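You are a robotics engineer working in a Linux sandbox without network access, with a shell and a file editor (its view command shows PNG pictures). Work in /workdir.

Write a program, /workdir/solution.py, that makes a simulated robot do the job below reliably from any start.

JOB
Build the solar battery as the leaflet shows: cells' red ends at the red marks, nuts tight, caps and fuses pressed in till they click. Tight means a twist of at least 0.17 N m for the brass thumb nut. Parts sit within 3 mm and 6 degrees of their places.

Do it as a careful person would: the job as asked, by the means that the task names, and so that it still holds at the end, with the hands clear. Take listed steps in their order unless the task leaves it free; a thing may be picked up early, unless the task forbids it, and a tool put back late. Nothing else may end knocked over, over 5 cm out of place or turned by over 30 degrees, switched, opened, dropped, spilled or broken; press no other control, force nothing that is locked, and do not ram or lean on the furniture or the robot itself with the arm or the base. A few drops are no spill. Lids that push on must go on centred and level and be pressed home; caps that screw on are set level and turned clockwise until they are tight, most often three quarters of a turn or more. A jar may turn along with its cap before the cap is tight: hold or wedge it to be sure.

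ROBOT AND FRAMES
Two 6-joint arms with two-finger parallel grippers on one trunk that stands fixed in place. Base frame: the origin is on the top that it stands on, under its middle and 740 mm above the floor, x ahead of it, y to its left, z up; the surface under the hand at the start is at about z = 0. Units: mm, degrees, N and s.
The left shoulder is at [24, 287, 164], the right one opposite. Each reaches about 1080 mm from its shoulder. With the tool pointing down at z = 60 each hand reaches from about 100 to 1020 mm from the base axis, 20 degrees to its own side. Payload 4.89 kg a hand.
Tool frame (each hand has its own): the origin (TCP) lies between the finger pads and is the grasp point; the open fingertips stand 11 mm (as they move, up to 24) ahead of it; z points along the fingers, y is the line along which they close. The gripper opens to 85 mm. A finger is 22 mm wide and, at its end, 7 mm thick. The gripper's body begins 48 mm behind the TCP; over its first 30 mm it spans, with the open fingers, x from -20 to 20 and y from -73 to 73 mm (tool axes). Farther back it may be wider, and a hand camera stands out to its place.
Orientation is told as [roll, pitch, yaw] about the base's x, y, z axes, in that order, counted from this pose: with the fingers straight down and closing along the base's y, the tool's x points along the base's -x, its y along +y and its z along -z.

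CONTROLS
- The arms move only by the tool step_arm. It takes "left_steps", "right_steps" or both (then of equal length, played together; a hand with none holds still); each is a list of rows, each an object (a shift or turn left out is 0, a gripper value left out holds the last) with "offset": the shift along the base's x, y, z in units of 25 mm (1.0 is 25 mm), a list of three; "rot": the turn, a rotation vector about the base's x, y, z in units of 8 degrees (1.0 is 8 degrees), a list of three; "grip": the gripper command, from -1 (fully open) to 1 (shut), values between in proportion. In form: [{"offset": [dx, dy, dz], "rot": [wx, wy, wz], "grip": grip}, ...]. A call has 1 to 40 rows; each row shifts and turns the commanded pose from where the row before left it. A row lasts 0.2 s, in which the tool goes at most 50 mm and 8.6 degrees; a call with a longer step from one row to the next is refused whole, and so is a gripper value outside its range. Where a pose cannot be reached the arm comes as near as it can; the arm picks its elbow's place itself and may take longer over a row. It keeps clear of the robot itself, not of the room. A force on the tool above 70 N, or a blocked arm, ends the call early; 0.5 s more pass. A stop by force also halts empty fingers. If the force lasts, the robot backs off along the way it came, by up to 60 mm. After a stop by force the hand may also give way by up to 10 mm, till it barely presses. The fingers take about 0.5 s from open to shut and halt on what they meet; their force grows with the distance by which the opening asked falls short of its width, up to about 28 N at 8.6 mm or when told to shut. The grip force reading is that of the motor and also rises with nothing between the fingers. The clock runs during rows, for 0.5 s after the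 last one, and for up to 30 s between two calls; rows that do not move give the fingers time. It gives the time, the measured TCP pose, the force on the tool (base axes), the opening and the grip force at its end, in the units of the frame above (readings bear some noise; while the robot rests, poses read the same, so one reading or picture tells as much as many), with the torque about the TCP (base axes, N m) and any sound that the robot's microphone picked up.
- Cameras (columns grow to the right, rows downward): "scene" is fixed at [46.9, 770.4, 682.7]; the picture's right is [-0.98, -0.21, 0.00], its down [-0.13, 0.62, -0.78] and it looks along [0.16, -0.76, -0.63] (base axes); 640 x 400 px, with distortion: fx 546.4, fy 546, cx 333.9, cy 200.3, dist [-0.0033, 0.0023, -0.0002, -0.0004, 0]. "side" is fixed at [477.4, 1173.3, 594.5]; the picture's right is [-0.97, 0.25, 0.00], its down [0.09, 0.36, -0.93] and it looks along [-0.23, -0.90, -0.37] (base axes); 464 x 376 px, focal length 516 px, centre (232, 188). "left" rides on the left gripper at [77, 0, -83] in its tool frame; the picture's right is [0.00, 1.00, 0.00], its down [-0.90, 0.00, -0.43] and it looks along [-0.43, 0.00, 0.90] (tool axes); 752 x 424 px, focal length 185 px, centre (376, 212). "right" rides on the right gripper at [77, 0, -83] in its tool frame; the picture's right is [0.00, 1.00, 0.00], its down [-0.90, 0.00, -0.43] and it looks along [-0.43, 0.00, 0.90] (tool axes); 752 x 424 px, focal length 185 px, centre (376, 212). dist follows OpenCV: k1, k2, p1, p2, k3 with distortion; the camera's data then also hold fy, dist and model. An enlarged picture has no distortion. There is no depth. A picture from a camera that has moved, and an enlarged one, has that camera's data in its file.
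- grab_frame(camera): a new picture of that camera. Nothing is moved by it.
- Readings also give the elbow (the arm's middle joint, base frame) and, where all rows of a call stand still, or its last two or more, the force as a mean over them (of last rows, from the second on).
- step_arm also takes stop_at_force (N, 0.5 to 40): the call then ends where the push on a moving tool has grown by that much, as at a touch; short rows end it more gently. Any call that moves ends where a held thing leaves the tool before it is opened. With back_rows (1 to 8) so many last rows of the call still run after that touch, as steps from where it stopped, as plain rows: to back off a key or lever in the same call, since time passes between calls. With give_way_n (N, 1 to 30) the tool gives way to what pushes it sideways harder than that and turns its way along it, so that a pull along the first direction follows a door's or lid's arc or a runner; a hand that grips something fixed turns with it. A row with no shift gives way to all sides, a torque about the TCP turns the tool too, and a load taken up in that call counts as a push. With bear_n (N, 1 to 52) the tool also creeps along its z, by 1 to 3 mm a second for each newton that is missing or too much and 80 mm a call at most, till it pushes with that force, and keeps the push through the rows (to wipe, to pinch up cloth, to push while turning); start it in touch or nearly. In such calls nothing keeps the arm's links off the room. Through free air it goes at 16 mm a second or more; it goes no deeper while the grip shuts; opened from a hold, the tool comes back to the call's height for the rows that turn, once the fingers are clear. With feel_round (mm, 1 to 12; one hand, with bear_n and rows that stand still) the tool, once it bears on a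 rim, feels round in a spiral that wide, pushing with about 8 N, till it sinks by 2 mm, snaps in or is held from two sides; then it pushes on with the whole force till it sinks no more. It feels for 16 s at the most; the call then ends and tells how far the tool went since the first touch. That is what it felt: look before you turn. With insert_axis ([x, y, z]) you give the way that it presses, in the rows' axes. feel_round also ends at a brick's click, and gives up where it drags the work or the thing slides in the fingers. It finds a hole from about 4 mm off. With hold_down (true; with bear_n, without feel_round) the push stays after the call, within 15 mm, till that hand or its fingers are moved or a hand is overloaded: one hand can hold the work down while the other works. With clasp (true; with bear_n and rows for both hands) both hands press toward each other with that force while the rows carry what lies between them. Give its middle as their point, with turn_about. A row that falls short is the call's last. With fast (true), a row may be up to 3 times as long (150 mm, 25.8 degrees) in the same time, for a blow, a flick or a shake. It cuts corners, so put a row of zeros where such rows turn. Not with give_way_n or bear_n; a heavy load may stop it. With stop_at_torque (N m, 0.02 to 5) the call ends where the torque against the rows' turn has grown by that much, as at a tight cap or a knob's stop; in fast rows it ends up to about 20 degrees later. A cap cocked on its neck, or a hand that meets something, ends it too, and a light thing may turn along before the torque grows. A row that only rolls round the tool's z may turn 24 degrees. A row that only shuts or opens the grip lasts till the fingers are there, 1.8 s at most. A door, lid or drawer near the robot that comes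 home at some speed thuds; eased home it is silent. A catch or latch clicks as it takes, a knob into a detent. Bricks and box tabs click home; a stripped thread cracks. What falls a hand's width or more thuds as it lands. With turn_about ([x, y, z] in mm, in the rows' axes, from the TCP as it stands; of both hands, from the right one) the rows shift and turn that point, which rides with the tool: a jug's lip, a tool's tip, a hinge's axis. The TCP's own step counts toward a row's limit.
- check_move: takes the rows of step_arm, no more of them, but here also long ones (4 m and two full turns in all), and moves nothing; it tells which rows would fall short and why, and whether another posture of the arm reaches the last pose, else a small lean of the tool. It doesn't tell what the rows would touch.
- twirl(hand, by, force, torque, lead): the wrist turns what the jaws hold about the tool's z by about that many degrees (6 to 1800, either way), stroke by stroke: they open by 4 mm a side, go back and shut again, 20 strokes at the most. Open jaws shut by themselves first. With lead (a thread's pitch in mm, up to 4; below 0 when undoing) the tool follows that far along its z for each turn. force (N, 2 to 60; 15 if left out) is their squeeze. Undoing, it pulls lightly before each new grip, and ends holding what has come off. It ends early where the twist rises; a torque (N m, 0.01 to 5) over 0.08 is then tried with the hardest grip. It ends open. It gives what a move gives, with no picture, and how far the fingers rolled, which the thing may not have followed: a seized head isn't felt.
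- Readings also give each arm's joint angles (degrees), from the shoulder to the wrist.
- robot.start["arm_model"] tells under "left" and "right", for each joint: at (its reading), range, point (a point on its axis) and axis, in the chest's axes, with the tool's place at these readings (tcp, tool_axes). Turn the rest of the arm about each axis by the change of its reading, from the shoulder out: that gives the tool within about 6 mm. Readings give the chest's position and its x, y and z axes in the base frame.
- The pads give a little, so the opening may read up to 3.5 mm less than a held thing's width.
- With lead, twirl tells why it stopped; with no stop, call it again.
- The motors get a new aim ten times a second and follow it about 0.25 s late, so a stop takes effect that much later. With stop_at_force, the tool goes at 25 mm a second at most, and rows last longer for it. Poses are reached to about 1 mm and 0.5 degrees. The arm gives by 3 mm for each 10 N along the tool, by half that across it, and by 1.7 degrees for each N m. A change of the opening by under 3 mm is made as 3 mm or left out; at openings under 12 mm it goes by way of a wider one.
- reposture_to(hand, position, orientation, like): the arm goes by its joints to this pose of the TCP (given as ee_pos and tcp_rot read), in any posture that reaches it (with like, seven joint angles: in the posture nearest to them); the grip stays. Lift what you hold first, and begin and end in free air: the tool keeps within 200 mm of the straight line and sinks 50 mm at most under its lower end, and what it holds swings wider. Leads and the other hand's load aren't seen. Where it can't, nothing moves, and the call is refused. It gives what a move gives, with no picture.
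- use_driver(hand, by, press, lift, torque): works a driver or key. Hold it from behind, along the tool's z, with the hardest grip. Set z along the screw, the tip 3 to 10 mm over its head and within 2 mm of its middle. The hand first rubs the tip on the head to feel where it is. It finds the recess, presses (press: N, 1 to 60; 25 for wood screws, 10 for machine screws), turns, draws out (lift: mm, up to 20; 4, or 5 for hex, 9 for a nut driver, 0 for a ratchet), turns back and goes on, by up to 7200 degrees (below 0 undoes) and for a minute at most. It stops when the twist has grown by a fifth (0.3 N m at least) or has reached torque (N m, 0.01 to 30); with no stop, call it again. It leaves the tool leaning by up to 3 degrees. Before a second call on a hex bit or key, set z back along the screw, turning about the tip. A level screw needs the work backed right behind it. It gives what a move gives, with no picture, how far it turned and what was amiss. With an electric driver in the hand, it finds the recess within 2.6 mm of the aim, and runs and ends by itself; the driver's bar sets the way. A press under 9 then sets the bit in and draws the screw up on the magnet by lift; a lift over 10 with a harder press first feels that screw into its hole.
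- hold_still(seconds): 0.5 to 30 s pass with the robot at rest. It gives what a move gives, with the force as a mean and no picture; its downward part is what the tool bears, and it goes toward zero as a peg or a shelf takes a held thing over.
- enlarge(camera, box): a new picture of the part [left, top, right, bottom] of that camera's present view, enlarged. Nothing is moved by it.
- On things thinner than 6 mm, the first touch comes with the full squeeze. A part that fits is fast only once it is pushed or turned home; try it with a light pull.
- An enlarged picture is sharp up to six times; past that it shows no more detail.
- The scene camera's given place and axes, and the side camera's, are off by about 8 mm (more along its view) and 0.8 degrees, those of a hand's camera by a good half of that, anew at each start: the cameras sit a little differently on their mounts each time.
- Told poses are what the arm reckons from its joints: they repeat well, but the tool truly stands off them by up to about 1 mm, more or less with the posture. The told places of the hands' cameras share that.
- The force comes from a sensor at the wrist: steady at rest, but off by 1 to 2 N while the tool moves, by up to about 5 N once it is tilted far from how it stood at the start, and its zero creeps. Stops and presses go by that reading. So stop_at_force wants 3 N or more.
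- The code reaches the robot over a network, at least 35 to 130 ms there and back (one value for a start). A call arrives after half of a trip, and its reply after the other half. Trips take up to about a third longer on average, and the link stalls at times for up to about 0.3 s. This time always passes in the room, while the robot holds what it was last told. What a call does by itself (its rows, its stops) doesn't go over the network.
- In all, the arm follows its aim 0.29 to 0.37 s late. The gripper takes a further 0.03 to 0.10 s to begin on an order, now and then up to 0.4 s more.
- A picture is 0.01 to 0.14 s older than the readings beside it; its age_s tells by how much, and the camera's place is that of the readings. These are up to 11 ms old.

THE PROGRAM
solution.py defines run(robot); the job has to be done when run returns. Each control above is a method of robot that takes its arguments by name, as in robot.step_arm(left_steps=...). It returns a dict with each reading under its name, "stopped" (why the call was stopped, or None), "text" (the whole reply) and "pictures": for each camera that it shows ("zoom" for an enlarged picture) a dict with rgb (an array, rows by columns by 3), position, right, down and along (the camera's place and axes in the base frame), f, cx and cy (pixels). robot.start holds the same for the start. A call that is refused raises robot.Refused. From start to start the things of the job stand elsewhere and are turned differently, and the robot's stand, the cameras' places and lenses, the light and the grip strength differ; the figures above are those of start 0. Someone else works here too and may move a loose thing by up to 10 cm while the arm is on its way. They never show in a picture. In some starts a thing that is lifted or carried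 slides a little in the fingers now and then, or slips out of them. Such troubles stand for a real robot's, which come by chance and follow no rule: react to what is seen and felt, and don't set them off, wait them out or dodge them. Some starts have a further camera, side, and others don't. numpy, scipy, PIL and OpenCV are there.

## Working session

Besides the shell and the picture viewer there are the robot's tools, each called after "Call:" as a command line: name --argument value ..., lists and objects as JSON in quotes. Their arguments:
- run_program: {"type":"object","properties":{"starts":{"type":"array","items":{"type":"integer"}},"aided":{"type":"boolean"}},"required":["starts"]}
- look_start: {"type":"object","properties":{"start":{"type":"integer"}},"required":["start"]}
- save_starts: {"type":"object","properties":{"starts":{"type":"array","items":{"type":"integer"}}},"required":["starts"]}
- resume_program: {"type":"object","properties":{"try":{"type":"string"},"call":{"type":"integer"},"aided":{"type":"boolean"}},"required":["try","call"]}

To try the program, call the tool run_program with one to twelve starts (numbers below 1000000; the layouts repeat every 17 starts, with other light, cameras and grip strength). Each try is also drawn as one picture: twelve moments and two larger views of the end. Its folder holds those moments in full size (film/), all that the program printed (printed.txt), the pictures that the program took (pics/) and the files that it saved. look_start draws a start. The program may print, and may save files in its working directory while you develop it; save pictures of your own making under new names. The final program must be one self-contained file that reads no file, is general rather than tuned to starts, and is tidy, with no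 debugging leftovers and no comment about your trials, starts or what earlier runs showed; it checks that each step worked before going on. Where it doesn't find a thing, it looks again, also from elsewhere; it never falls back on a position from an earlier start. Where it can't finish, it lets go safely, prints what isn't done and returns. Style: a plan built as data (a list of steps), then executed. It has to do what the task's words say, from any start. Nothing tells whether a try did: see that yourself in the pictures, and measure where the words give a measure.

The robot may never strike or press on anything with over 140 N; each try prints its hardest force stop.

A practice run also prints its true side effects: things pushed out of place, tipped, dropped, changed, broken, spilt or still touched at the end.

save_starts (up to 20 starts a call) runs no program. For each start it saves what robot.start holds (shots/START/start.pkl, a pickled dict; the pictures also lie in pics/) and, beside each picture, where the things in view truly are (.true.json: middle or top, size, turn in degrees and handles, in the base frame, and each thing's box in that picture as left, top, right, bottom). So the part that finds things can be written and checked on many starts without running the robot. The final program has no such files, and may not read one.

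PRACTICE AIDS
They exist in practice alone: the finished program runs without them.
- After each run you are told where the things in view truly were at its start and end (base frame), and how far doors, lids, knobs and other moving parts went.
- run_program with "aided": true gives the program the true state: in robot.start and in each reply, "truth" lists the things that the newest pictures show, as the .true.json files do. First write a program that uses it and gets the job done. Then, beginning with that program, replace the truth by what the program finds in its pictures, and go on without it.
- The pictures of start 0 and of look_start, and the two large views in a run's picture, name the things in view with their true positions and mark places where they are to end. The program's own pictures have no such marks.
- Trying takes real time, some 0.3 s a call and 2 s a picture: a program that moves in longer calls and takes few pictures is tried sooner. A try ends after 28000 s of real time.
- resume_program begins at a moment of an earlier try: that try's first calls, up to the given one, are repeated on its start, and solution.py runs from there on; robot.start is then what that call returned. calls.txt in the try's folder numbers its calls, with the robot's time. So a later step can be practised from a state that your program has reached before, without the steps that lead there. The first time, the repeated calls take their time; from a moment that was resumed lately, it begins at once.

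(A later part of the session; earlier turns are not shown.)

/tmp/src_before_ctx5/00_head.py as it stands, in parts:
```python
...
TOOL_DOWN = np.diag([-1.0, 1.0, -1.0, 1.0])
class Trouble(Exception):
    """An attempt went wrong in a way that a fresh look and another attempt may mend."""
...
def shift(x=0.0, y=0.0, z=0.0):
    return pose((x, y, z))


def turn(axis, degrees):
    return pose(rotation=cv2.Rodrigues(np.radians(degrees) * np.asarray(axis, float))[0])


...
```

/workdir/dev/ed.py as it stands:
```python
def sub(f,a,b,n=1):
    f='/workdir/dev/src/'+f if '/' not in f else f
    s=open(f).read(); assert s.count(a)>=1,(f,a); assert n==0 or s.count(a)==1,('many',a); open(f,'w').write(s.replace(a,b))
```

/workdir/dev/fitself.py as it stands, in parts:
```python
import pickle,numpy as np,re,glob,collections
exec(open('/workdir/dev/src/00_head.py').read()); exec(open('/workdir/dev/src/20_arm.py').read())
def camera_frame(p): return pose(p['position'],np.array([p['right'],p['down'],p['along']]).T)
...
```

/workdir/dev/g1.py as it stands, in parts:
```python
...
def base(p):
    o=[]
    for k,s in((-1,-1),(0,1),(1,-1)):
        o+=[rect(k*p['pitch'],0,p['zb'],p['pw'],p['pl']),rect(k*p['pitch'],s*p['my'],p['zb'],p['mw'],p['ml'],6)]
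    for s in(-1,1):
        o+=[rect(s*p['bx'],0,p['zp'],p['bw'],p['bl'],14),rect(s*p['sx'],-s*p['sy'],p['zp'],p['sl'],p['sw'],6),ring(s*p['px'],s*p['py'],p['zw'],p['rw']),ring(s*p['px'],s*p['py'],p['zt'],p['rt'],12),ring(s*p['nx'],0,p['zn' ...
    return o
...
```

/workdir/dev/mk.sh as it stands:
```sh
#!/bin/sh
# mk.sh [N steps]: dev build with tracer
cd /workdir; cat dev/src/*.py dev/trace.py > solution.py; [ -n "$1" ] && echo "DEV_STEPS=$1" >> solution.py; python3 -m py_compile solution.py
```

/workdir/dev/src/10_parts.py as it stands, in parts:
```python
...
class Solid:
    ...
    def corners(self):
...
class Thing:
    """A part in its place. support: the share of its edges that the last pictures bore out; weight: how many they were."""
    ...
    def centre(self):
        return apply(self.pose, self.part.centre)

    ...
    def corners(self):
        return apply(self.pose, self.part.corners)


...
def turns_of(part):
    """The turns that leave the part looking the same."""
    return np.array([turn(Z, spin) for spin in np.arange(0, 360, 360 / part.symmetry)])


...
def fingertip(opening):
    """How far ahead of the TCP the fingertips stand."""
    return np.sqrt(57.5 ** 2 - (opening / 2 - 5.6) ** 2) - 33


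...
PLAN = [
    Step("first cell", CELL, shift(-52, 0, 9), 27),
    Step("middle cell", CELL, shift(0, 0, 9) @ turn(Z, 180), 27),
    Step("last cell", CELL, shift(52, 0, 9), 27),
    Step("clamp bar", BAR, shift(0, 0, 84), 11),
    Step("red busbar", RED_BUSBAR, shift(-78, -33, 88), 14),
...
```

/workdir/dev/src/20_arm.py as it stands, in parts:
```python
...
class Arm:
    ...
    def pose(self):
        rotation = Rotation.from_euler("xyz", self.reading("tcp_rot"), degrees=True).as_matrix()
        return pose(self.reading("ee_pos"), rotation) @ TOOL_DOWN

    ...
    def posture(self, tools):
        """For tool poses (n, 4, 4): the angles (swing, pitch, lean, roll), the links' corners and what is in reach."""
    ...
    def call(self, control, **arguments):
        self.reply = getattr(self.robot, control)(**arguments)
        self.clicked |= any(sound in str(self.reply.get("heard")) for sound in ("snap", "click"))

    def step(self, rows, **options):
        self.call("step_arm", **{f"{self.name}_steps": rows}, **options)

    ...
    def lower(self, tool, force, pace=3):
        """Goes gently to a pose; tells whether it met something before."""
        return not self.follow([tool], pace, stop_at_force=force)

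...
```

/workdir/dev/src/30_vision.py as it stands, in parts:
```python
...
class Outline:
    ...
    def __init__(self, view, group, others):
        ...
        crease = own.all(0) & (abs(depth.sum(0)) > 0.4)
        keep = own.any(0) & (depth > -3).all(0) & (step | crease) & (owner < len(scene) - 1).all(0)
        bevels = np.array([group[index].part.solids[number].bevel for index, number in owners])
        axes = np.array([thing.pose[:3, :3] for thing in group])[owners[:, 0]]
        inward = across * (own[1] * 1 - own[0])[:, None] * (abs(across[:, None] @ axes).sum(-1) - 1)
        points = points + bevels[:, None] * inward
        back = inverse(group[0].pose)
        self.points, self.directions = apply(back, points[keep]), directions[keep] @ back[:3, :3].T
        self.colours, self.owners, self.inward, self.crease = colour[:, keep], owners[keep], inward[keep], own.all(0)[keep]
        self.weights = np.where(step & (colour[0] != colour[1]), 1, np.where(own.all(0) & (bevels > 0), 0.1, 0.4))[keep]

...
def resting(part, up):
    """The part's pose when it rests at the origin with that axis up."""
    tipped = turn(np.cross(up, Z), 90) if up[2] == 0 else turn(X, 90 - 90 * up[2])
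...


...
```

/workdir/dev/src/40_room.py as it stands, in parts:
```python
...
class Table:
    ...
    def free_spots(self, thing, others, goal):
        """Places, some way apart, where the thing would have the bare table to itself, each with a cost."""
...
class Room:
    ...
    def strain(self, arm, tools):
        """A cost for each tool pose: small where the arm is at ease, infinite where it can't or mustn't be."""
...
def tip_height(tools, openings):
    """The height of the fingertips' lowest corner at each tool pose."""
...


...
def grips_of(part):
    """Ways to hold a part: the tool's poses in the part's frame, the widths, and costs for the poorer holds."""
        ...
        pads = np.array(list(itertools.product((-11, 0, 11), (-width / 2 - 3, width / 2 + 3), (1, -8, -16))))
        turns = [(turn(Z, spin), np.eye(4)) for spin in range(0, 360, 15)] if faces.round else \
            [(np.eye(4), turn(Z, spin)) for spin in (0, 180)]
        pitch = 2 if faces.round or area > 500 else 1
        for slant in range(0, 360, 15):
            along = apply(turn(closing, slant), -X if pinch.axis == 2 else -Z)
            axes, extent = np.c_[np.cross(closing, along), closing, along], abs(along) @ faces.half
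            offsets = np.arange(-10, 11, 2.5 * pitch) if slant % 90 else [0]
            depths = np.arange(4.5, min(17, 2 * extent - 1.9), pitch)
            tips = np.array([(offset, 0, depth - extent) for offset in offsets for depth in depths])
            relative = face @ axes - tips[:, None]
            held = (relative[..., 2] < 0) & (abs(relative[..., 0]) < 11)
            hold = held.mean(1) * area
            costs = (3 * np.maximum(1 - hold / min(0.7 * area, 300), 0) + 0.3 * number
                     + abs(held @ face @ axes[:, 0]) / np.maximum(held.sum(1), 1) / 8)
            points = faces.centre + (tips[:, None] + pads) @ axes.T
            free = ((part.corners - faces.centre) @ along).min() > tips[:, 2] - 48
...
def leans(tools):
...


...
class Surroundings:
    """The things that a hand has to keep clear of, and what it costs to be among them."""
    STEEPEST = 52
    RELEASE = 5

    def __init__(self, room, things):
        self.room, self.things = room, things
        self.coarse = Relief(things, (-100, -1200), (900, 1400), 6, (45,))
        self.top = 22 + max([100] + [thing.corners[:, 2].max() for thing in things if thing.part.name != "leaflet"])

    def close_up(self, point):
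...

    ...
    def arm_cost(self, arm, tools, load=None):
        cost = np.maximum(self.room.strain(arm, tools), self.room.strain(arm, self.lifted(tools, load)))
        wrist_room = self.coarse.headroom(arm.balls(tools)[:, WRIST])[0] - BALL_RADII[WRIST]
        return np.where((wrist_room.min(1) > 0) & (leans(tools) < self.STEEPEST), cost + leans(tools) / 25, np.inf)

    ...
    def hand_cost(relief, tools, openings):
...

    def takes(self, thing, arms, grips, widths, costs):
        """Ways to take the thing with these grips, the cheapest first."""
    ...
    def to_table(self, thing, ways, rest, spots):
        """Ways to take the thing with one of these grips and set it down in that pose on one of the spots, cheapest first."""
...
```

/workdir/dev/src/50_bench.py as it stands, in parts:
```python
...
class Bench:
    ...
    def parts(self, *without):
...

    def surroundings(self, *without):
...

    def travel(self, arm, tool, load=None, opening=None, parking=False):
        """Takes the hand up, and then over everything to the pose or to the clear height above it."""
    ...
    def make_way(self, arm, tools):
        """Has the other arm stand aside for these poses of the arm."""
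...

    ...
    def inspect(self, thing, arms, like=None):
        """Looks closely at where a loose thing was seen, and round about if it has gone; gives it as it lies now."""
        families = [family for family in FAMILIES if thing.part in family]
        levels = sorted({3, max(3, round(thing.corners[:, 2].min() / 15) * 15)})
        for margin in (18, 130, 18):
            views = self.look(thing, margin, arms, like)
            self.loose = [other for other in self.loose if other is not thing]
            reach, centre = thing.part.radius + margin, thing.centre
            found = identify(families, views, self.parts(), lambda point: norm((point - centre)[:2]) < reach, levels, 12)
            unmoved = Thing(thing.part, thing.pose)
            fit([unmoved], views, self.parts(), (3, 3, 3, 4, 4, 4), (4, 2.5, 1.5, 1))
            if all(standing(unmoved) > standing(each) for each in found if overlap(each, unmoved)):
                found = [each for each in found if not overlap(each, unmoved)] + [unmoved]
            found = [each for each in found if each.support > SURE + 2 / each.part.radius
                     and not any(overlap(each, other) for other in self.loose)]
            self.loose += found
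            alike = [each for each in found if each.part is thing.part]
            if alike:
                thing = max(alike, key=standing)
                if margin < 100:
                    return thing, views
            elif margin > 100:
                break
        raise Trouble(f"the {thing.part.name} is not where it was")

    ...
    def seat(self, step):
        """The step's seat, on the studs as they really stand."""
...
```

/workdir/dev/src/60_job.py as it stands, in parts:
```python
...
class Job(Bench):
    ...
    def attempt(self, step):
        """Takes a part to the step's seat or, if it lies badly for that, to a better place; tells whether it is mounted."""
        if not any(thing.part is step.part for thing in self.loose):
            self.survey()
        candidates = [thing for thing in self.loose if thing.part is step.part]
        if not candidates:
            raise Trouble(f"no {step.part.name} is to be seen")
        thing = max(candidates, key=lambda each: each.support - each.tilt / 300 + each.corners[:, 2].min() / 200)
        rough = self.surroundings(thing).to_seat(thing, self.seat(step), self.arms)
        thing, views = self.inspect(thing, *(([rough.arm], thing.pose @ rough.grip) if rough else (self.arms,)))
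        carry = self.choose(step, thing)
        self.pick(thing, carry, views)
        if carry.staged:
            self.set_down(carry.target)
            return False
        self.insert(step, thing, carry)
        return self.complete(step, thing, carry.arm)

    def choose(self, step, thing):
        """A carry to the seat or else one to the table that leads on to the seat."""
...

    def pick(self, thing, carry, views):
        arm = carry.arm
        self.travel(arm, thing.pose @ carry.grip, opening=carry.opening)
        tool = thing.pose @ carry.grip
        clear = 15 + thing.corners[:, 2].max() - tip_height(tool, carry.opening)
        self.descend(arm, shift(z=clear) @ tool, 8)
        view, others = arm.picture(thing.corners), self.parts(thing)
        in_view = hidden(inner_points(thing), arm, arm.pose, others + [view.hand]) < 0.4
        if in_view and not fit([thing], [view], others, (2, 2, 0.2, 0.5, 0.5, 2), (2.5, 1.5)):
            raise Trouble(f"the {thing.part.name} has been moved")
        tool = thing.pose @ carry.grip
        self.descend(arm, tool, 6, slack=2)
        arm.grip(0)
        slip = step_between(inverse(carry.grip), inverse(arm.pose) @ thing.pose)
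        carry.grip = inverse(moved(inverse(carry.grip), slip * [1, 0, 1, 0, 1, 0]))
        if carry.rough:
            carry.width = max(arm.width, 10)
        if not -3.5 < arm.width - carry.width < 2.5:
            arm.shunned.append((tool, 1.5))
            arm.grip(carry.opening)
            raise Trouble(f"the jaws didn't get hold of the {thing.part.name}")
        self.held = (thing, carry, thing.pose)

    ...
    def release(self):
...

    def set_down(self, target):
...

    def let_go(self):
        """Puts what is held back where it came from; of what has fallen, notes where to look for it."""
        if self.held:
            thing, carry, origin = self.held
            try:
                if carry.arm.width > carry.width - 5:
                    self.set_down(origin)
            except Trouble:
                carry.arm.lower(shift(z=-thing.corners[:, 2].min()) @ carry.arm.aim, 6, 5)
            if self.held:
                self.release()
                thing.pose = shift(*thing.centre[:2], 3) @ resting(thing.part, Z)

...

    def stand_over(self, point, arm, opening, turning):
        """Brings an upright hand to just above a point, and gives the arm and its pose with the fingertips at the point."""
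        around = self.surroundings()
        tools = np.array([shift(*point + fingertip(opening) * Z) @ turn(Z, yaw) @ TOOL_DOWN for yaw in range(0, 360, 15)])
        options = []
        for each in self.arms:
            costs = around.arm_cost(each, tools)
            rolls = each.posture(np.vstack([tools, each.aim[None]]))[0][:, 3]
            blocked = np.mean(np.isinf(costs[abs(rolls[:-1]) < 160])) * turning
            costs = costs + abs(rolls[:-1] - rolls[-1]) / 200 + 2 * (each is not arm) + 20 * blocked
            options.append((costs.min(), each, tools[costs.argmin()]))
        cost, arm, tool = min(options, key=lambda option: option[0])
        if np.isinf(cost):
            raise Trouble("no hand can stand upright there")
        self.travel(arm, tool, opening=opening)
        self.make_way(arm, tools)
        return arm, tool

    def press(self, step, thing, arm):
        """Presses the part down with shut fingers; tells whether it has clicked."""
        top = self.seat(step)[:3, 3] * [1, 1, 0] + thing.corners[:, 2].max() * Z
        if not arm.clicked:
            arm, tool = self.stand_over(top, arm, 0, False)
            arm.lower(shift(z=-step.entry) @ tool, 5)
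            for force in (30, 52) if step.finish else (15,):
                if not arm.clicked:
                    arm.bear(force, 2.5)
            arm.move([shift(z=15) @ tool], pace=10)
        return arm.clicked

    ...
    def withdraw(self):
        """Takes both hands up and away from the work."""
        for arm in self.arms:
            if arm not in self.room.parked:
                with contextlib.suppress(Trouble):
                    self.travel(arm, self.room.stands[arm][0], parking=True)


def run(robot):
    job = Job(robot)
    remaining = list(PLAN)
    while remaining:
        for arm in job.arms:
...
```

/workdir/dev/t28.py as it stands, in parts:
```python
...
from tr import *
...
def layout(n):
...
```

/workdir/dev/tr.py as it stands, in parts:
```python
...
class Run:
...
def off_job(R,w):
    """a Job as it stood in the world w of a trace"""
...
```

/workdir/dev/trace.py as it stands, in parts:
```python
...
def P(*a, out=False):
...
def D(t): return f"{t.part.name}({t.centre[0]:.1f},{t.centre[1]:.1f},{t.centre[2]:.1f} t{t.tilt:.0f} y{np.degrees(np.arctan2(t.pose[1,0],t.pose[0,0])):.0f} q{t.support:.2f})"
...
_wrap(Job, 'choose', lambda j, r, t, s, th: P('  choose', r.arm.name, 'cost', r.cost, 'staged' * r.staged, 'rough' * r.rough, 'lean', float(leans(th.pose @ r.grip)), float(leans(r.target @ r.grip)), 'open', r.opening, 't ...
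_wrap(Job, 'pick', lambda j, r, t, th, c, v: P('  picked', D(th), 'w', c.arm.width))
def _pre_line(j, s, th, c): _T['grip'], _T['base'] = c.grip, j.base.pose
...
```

```bash
cd /workdir/dev; python3 - <<'E'
from ed import sub
sub('40_room.py','np.arange(4.5, min(17, 2 * extent - 1.9), pitch)','np.arange(4.5, np.clip(2 * extent - 1.9, 7, 17), pitch)')
E
(timeout 560 python3 t27.py 1 017_start4 100 > /tmp/a.txt 2>&1 &  timeout 560 python3 t27.py 2 016_start1 100 > /tmp/b.txt 2>&1; wait); cat /tmp/a.txt /tmp/b.txt
```

```text
first cell cell(145.1,267.9,17.0 t90 y-77 q0.80 w0) FAIL base-rel [292. 298.] 0s
first orange busbar orange busbar(90.8,127.6,5.0 t180 y-62 q0.80 w0) lR2.3 lR2.2 lR2.2 lR2.2 lR2.2 lR2.2 base-rel [149. 345.] 10s
first orange busbar orange busbar(346.5,254.9,11.0 t180 y131 q0.80 w0) lR2.5 rR2.2 rR2.2 rR2.2 rR2.2 rR2.2 base-rel [289.  96.] 10s
red busbar red busbar(461.1,359.3,11.0 t180 y-7 q0.80 w0) lR5.9 rR2.6 rR2.6 rR2.6 rR2.6 rR2.6 base-rel [400. -13.] 10s
red busbar red busbar(145.2,-508.4,5.0 t180 y83 q0.80 w0) rR9.8 lR2.6 rR2.6 rR2.6 rR2.6 rR2.6 base-rel [-483.  258.] 9s
first orange busbar orange busbar(195.4,-507.2,5.0 t180 y12 q0.80 w0) rR5.8 rR2.2 rR2.2 rR2.2 rR2.2 rR2.2 base-rel [-480.  207.] 9s
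[ 0 53 37  4  0  0  5  0  0  0  1]
green fuse green fuse(199.0,421.5,16.5 t180 y-12 q0.80 w0) FAIL base-rel [180.  25.] 0s
clamp bar clamp bar(204.7,357.9,5.1 t0 y88 q0.80 w0) FAIL base-rel [149.  81.] 0s
first orange busbar orange busbar(114.1,796.6,9.5 t90 y-20 q0.80 w0) lR4.2 lR3.6 lS8.5 lD0.5 base-rel [ 413. -281.] 7s
red busbar red busbar(215.0,403.6,9.5 t90 y69 q0.80 w0) FAIL base-rel [158.  35.] 1s
green fuse green fuse(201.2,434.5,16.5 t180 y102 q0.80 w0) FAIL base-rel [184.  12.] 0s
nut 1 thumb nut(219.5,417.0,11.6 t90 y65 q0.80 w0) FAIL base-rel [160.  21.] 1s
red busbar red busbar(267.3,-29.5,5.0 t180 y107 q0.80 w0) lR3.4 lR3.6 lR3.5 lR3.6 lR3.5 lR3.6 base-rel [-69. 408.] 9s
yellow fuse yellow fuse(482.3,213.4,4.5 t90 y-148 q0.80 w0) lR4.8 lR4.7 lS3.7 lD6.6 base-rel [-164.   97.] 5s
[ 0 51 35  6  2  0  1  0  0  0  5]
```

```bash
cd /workdir/dev; cat > t29.py <<'E'
from tr import *
R=Run('017_start4'); w=R.E[-1][1]; j=off_job(R,w); j.loose=[]
step=PLAN[4]; part=step.part; j.mounted={s:Thing(s.part,j.base.pose@s.seat) for s in PLAN[:4]}
t=Thing(part,shift(200,150)@turn(Z,30)@resting(part,-Z),.8); j.loose=[t]
around=j.surroundings(t); spots=j.table.free_spots(t,j.parts(t),j.seat(step)[:3,3])
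for up in (Z,Y):
    c=around.to_table(t,grips_of(part),resting(part,up),spots); print(up,[(round(x.cost,1),x.width,Thing(part,x.target).rest) for x in c],t.rest)
g,wd,co=grips_of(part); print({w:(wd==w).sum() for w in set(wd)})
m=wd==70; T=t.pose@g[m]; print(sorted(set(leans(T).round())), tip_height(T,70)[abs(leans(T)-45)<1].round(1))
print([ (round(x.cost,1),x.width,leans(t.pose@x.grip).round()) for x in around.takes(t,j.arms,g[m],wd[m],co[m])][:10])
E
python3 t29.py
```

```text
[0. 0. 1.] [] 2
[0. 1. 0.] [] 2
{np.float64(24.0): np.int64(1512), np.float64(10.0): np.int64(3896), np.float64(19.0): np.int64(3388), np.float64(70.0): np.int64(2044)}
[np.float64(0.0), np.float64(15.0), np.float64(30.0), np.float64(45.0), np.float64(60.0), np.float64(75.0), np.float64(90.0), np.float64(105.0), np.float64(120.0), np.float64(135.0), np.float64(150.0), np.float64(165.0), np.float64(180.0)] [ 5.   5.   4.3  4.3  4.7  4.7  4.   4.   3.3  3.3  2.6  2.6  5.   5.
  4.3  4.3  3.6  3.6  2.9  2.9  2.2  2.2  1.5  1.5  0.8  0.8  3.3  3.3
  2.6  2.6  1.9  1.9  1.1  1.1  0.4  0.4 -0.3 -0.3 -1.  -1.   1.5  1.5
  0.8  0.8  0.1  0.1 -0.6 -0.6 -1.3 -1.3 -2.  -2.  -2.7 -2.7 -0.3 -0.3
 -1.  -1.  -1.7 -1.7 -2.4 -2.4 -3.1 -3.1 -3.8 -3.8 -4.5 -4.5 -2.  -2.
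 -2.7 -2.7 -3.4 -3.4 -4.2 -4.2 -4.9 -4.9 -5.6 -5.6 -6.3 -6.3 -3.8 -3.8
 -4.5 -4.5 -5.2 -5.2 -5.9 -5.9 -6.6 -6.6 -7.3 -7.3 -8.  -8.  -5.6 -5.6
 -6.3 -6.3 -7.  -7.  -7.7 -7.7 -8.4 -8.4 -9.1 -9.1 -9.8 -9.8 -5.6 -5.6
 -6.3 -6.3 -7.  -7.  -7.7 -7.7 -8.4 -8.4 -9.1 -9.1 -9.8 -9.8 -3.8 -3.8
 -4.5 -4.5 -5.2 -5.2 -5.9 -5.9 -6.6 -6.6 -7.3 -7.3 -8.  -8.  -2.  -2.
 -2.7 -2.7 -3.4 -3.4 -4.2 -4.2 -4.9 -4.9 -5.6 -5.6 -6.3 -6.3 -0.3 -0.3
 -1.  -1.  -1.7 -1.7 -2.4 -2.4 -3.1 -3.1 -3.8 -3.8 -4.5 -4.5  1.5  1.5
  0.8  0.8  0.1  0.1 -0.6 -0.6 -1.3 -1.3 -2.  -2.  -2.7 -2.7  3.3  3.3
  2.6  2.6  1.9  1.9  1.1  1.1  0.4  0.4 -0.3 -0.3 -1.  -1.   5.   5.
  4.3  4.3  3.6  3.6  2.9  2.9  2.2  2.2  1.5  1.5  0.8  0.8  4.7  4.7
  4.   4.   3.3  3.3  2.6  2.6  5.   5.   4.3  4.3]
[]
```

```bash
cd /workdir/dev; sed -i 's/shift(200,150)@/shift(150,-200)@/; s/^m=wd==70.*/m=wd==70/' t29.py; cat >> t29.py <<'E'
print([f.centre.round() for f in j.table.fixtures])
rest=resting(part,Y); rests=rest@turns_of(part)
fr=rests[np.argmin(g[:,:3,2]@rests[:,2,:3].T,-1)]
T=fr@g; ok=m&(leans(T)<52)&(leans(t.pose@g)<52); print(ok.sum(), np.c_[tip_height(T,70),tip_height(t.pose@g,70),co][ok].round(1)[::8])
E
python3 t29.py
```

```text
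[0. 0. 1.] [] 2
[0. 1. 0.] [] 2
{np.float64(24.0): np.int64(1512), np.float64(10.0): np.int64(3896), np.float64(19.0): np.int64(3388), np.float64(70.0): np.int64(2044)}
[(np.float64(1.5), np.float64(70.0), np.float64(15.0)), (np.float64(1.5), np.float64(70.0), np.float64(15.0)), (np.float64(1.5), np.float64(70.0), np.float64(15.0)), (np.float64(1.5), np.float64(70.0), np.float64(15.0)), (np.float64(1.5), np.float64(70.0), np.float64(15.0)), (np.float64(1.5), np.float64(70.0), np.float64(15.0)), (np.float64(1.6), np.float64(70.0), np.float64(15.0)), (np.float64(1.6), np.float64(70.0), np.float64(15.0)), (np.float64(1.6), np.float64(70.0), np.float64(15.0)), (np.float64(1.6), np.float64(70.0), np.float64(15.0))]
[array([366., 246.,   5.]), array([ 366., -302.,    5.]), array([636., -58., 115.])]
220 [[-8.4  5.   2.3]
 [-6.6  3.3  1.3]
 [-2.7  3.6  1.8]
 [-5.5  0.8  0.9]
 [-1.6  1.1  1.3]
 [ 2.3  1.5  2.4]
 [-0.6 -1.3  1.1]
 [ 3.3 -1.   2.1]
 [ 0.5 -3.8  1. ]
 [ 4.4 -3.4  1.7]
 [ 1.5 -6.3  1. ]
 [ 5.4 -5.9  1.3]
 [ 9.3 -5.6  2.4]
 [ 6.5 -8.4  1.8]
 [ 8.6 -6.3  2.1]
 [ 5.8 -9.1  1.8]
 [ 6.1 -5.2  1.7]
 [ 3.3 -8.   1.1]
 [ 3.7 -4.2  1.3]
 [ 4.  -0.3  2.4]
 [ 1.2 -3.1  1.1]
 [ 1.5  0.8  2.1]
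 [-1.3 -2.   1. ]
 [-0.9  1.9  1.7]
 [-3.8 -1.   1. ]
 [-3.4  2.9  1.4]
 [-5.2  4.7  2. ]
 [-8.4  5.   2.3]]
```

```bash
cd /workdir/dev; cat >> t29.py <<'E'
ok&=(tip_height(T,70)>-4.5)
tk=around.takes(t,j.arms,g[ok],wd[ok],co[ok]); print(len(tk))
tl=t.pose@g[ok]; print(around.arm_cost(j.arms[1],tl).round(1)[:20], around.hand_cost(around.close_up(t.centre),tl,(70,))[:20],around.hand_cost(around.close_up(t.centre),tl,(85,))[:20], tip_height(tl,70)[:20].round(1))
E
python3 t29.py | tail -12
```

```text
 [-1.3 -2.   1. ]
 [-0.9  1.9  1.7]
 [-3.8 -1.   1. ]
 [-3.4  2.9  1.4]
 [-5.2  4.7  2. ]
 [-8.4  5.   2.3]]
12
[2.2 2.2 2.1 2.1 2.1 2.1 2.1 2.1 2.1 2.1 2.2 2.2 2.2 2.2 2.2 2.2 2.1 2.1
 2.1 2.1] [ 0.  0.  0.  0. inf  0. inf  0. inf  0. inf  0. inf  0. inf  0. inf  0.
 inf inf] [ 0.  0.  0.  0. inf  0. inf  0. inf  0. inf  0. inf  0. inf  0. inf  0.
 inf  0.] [5.  5.  4.3 4.3 3.6 3.6 2.9 2.9 2.2 2.2 3.3 3.3 2.6 2.6 1.9 1.9 1.1 1.1
 0.4 0.4]
```

```bash
cd /workdir/dev; python3 - <<'E'
from ed import sub
sub('40_room.py','STEEPEST = 52','STEEPEST = 62')
sub('40_room.py','cost + leans(tools) / 25, np.inf)','cost + np.interp(leans(tools), (0, 45, 60), (0, 1.8, 4)), np.inf)')
E
(timeout 570 python3 t27.py 1 017_start4 130 > /tmp/a.txt 2>&1 &  timeout 570 python3 t27.py 3 016_start1 130 > /tmp/b.txt 2>&1; wait); cat /tmp/a.txt /tmp/b.txt
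```

```text
first cell cell(145.1,267.9,17.0 t90 y-77 q0.80 w0) FAIL base-rel [292. 298.] 0s
red busbar red busbar(145.2,-508.4,5.0 t180 y83 q0.80 w0) rS10.1 lR2.8 lS8.7 lD0.6 base-rel [-483.  258.] 5s
red busbar red busbar(311.7,-94.2,9.5 t90 y38 q0.80 w0) rR3.2 rR2.9 rS8.6 lD0.6 base-rel [-61. 113.] 7s
first orange busbar orange busbar(195.4,-507.2,5.0 t180 y12 q0.80 w0) rR5.8 lS8.7 rS8.4 lD0.6 base-rel [-480.  207.] 4s
[ 0 69 49  8  3  0  0  0  0  0  1]
nut 1 thumb nut(170.3,403.2,11.6 t90 y-178 q0.80 w0) FAIL base-rel [199.  54.] 1s
black cap black cap(232.6,457.7,10.0 t90 y-67 q0.80 w0) FAIL base-rel [165. -22.] 1s
clamp bar clamp bar(110.0,275.8,5.1 t0 y-178 q0.80 w0) FAIL base-rel [201. 195.] 0s
green fuse green fuse(210.7,439.5,4.5 t90 y-26 q0.80 w0) FAIL base-rel [177.   4.] 0s
red busbar red busbar(126.8,662.3,9.5 t90 y-60 q0.80 w0) lR4.6 lR3.8 lS9.8 lD0.6 base-rel [ 346. -164.] 6s
nut 4 thumb nut(194.1,395.9,11.6 t90 y-169 q0.80 w0) FAIL base-rel [174.  51.] 1s
red busbar red busbar(382.6,236.2,9.5 t90 y-98 q0.80 w0) lR4.0 lR4.0 rS8.7 lD0.6 base-rel [-64. 118.] 7s
red busbar red busbar(160.1,151.8,5.0 t180 y13 q0.80 w0) lR3.3 lS10.8 lS9.9 lD0.6 base-rel [104. 287.] 4s
red busbar red busbar(470.8,431.8,9.5 t90 y115 q0.80 w0) lR4.9 lR3.8 lS9.8 lD0.6 base-rel [-63. -97.] 7s
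yellow fuse yellow fuse(193.0,436.8,4.5 t90 y6 q0.80 w0) FAIL base-rel [192.  14.] 0s
first orange busbar orange busbar(483.9,428.0,5.0 t180 y119 q0.80 w0) lR4.6 rS10.1 rS9.8 lD0.5 base-rel [-76. -99.] 4s
clamp bar clamp bar(166.4,368.9,5.1 t0 y48 q0.80 w0) FAIL base-rel [188.  87.] 0s
red busbar red busbar(189.3,409.2,5.0 t0 y53 q0.80 w0) FAIL base-rel [184.  41.] 1s
first orange busbar orange busbar(85.9,740.9,5.0 t180 y168 q0.80 w0) lR3.6 lS10.0 rS9.8 lD0.5 base-rel [ 415. -219.] 5s
first orange busbar orange busbar(273.4,328.2,9.5 t90 y166 q0.80 w0) lR11.0 lR3.6 lS9.3 lD0.5 base-rel [74. 79.] 7s
red busbar red busbar(259.3,475.1,9.5 t90 y-138 q0.80 w0) FAIL base-rel [148. -49.] 1s
[ 0 64 42  8  7  0  0  0  0  0  9]
```

```bash
cd /workdir/dev; python3 - <<'E'
from ed import sub
# refusals become troubles
sub('20_arm.py','''        self.reply = getattr(self.robot, control)(**arguments)
''','''        try:
            self.reply = getattr(self.robot, control)(**arguments)
        except self.robot.Refused as refusal:
            raise Trouble(str(refusal)) from refusal
''')
sub('30_vision.py',"self.colours, self.owners, self.inward, self.crease = colour[:, keep], owners[keep], inward[keep], own.all(0)[keep]","self.colours = colour[:, keep]")
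sub('60_job.py','''        thing, views = self.inspect(thing, *(([rough.arm], thing.pose @ rough.grip) if rough else (self.arms,)))
        carry = self.choose(step, thing)
        self.pick(thing, carry, views)''','''        thing = self.inspect(thing, [rough.arm], thing.pose @ rough.grip) if rough else self.inspect(thing, self.arms)
        carry = self.choose(step, thing)
        self.pick(thing, carry)''')
sub('60_job.py','def pick(self, thing, carry, views):','def pick(self, thing, carry):')
sub('50_bench.py','return thing, views','return thing')
sub('60_job.py','''            try:
                if carry.arm.width > carry.width - 5:
                    self.set_down(origin)
            except Trouble:
                carry.arm.lower(shift(z=-thing.corners[:, 2].min()) @ carry.arm.aim, 6, 5)
            if self.held:
                self.release()''','''            with contextlib.suppress(Trouble):
                if carry.arm.width > carry.width - 5:
                    self.set_down(origin)
            with contextlib.suppress(Trouble):
                if self.held and carry.arm.width > carry.width - 5:
                    carry.arm.lower(shift(z=-thing.corners[:, 2].min()) @ carry.arm.aim, 6, 5)
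            if self.held:
                self.release()''')
sub('/workdir/dev/trace.py',"D(r[0])","D(r)")
sub('/workdir/dev/trace.py',"lambda j, r, t, th, c, v: P('  picked'","lambda j, r, t, th, c: P('  picked'")
E
grep -n "owners" src/30_vision.py dv.py t11.py t18.py | head -20; python3 t28.py | sed -n 2p; cat t11.py t18.py
```

```text
src/30_vision.py:184:        points, directions, owners = [], [], []
src/30_vision.py:191:                owners.append(np.tile([index, number], (len(on), 1)))
src/30_vision.py:192:        points, directions, owners = np.vstack(points), np.vstack(directions), np.vstack(owners)
src/30_vision.py:194:        points, directions, owners = points[keep], directions[keep], owners[keep]
src/30_vision.py:199:        own = (owner == owners[:, 0]) & (solid == owners[:, 1]) & (abs(depth) < 3)
src/30_vision.py:203:        bevels = np.array([group[index].part.solids[number].bevel for index, number in owners])
src/30_vision.py:204:        axes = np.array([thing.pose[:3, :3] for thing in group])[owners[:, 0]]
1 [373. 371.] 156 22/22 22/23 22/18 22/23 22/0 22/22 22/0 21/0 23/22 22/22 22/0 22/23 23/0 22/8 22/0 7/0 22/22 21/0 22/23
"""close-look benchmark: every pair -> identify as inspect would"""
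from bench import *
res={}
for n in (sys.argv[1:] or RUNS):
    R=Run(n); t0=time.process_time()
    for i,V,t,A,L in pairs(R):
        fam=[f for f in FAMILIES if t.part in f]; c=t.centre
        r=identify(fam,V,A+L,lambda p:norm((p-c)[:2])<t.part.radius+18,tuple({3,max(3,round(t.corners[:,2].min()/15)*15)}),12)
        r=[e for e in r if e.support>SURE+2/e.part.radius and not any(overlap(e,o) for o in L)]
        res[n,i]=[(e.part.name,e.pose,e.support) for e in r]
        D=lambda t:f"{t.part.name}({t.centre[0]:.0f},{t.centre[1]:.0f},{t.centre[2]:.1f} t{t.tilt:.0f} q{t.support:.2f})"
        if len(r)!=1 or r[0].part is not t.part or r[0].support<.6 or norm(r[0].centre-c)>5 or 2<r[0].tilt: print(n[9:],i,D(t),'->',*map(D,r))
    print('cpu',round(time.process_time()-t0))
pickle.dump(res,open('t11.pkl','wb'))
"""survey benchmark against close-look results + truth"""
from bench import *
import json
D=lambda t:f"{t.part.name}({t.centre[0]:.0f},{t.centre[1]:.0f},{t.centre[2]:.0f} t{t.tilt:.0f} q{t.support:.2f})"
for n in (sys.argv[1:] or RUNS+['015_start0','015_start3','015_start12']):
    R=Run(n); idx=[]
    for i,v in enumerate(R.V):
        if v['by']!='sweep': break
        idx.append(i)
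    V=[R.view(i) for i in idx]; w=next(w for e,w in R.E if e=='survey'); A,_=R.things(w); t0=time.process_time()
    T=Table(V); L=identify(FAMILIES,V,A,lambda p:p[0]<T.back-3 and abs(p[1]-A[0].centre[1])<620)
    s=int(n.split('start')[1]); truth=truth_things(sum((json.load(open(f))['things'] for f in glob.glob(f'/workdir/shots/{s%17}/pics/*.true.json')),[]))
    want={p:sum(st.part is p for st in PLAN) for p in PARTS.values() if p is not BASE}
    print(n,'cpu',round(time.process_time()-t0),'back',T.back,len(T.fixtures),'min q',*[round(min([t.support for t in sorted([t for t in L if t.part is p],key=lambda t:-t.support)[:k]]or[0]),2) for p,k in want.items()])
    print('   missed',[D(t) for t in truth if t.part is not BASE and not any(x.part is t.part and norm(x.centre-t.centre)<8 for x in L)],[p.name for p,k in want.items() if sum(t.part is p for t in L)<k])
    print('   extra',*[D(t) for p,k in want.items() for t in sorted([t for t in L if t.part is p],key=lambda t:-t.support)[k:]])
    print('   odd',*[D(t) for p,k in want.items() for t in sorted([t for t in L if t.part is p],key=lambda t:-t.support)[:k] if t.tilt>3])
```

```bash
cd /workdir/dev; python3 - <<'E'
from ed import sub
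s=open('src/60_job.py').read()
i=s.index('    def stand_over('); k=s.index('    def press(')
s=s[:i]+'''    def stand_over(self, point, arm, opening, turning):
        """Brings a hand to just above a point; gives the arm and its pose with the fingertips at the point.

        turning: the hand must be upright and free to roll.
        """
        around = self.surroundings()
        tools = np.array([shift(*point) @ turn(Z, yaw) @ turn(Y, 15 * side) @ TOOL_DOWN @ shift(11 * side, 0, -fingertip(opening))
                          for side in ((0,) if turning else (0, -1, 1)) for yaw in range(0, 360, 15)])
        options = []
        for each in self.arms:
            costs = around.arm_cost(each, tools)
            rolls = each.posture(np.vstack([tools, each.aim[None]]))[0][:, 3]
            blocked = np.mean(np.isinf(costs[abs(rolls[:-1]) < 160])) * turning
            costs = costs + leans(tools) / 15 + abs(rolls[:-1] - rolls[-1]) / 200 + 2 * (each is not arm) + 20 * blocked
            options.append((costs.min(), each, tools[costs.argmin()]))
        cost, arm, tool = min(options, key=lambda option: option[0])
        if np.isinf(cost):
            raise Trouble("no hand can get there")
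        self.travel(arm, tool, opening=opening)
        if turning:
            self.make_way(arm, tools)
        return arm, tool

'''+s[k:]
open('src/60_job.py','w').write(s)
E
cat > t30.py <<'E'
from t28 import *
j,T=layout(1); j.travel=lambda *a,**k:None; j.make_way=j.travel
for k in range(8,19):
    s=PLAN[k]; j.mounted={q:Thing(q.part,j.base.pose@q.seat) for q in PLAN[:k+1]}
    top=(j.base.pose@s.seat)[:3,3]+s.part.corners[:,2].max()*Z
    a,t=j.stand_over(top,j.arms[0],34*(k<14),k<14); print(s.label,a.name,leans(t).round(),(t[:3,3]-top).round(1),tip_height(t,0)-top[2],j.room.strain(a,t[None]).round(1))
E
python3 t30.py; ./mk.sh
```

```text
nut 1 left 0.0 [ 0.   0.  23.4] -0.8680705443510988 [0.]
nut 2 left 0.0 [ 0.   0.  23.4] -0.8680705443510988 [0.]
nut 3 left 0.0 [ 0.   0.  23.4] -0.8680705443510988 [0.]
nut 4 left 0.0 [ 0.   0.  23.4] -0.8680705443510988 [0.]
nut 5 left 0.0 [ 0.   0.  23.4] -0.8680705443510988 [0.]
nut 6 left 0.0 [ 0.   0.  23.4] -0.8680705443510988 [0.]
red cap left 0.0 [ 0.   0.  24.2] 1.4210854715202004e-14 [0.]
black cap left 0.0 [ 0.   0.  24.2] 1.4210854715202004e-14 [0.5]
green fuse left 0.0 [ 0.   0.  24.2] 0.0 [0.]
yellow fuse left 0.0 [ 0.   0.  24.2] 0.0 [0.4]
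guard left 0.0 [ 0.   0.  24.2] 0.0 [0.]
```

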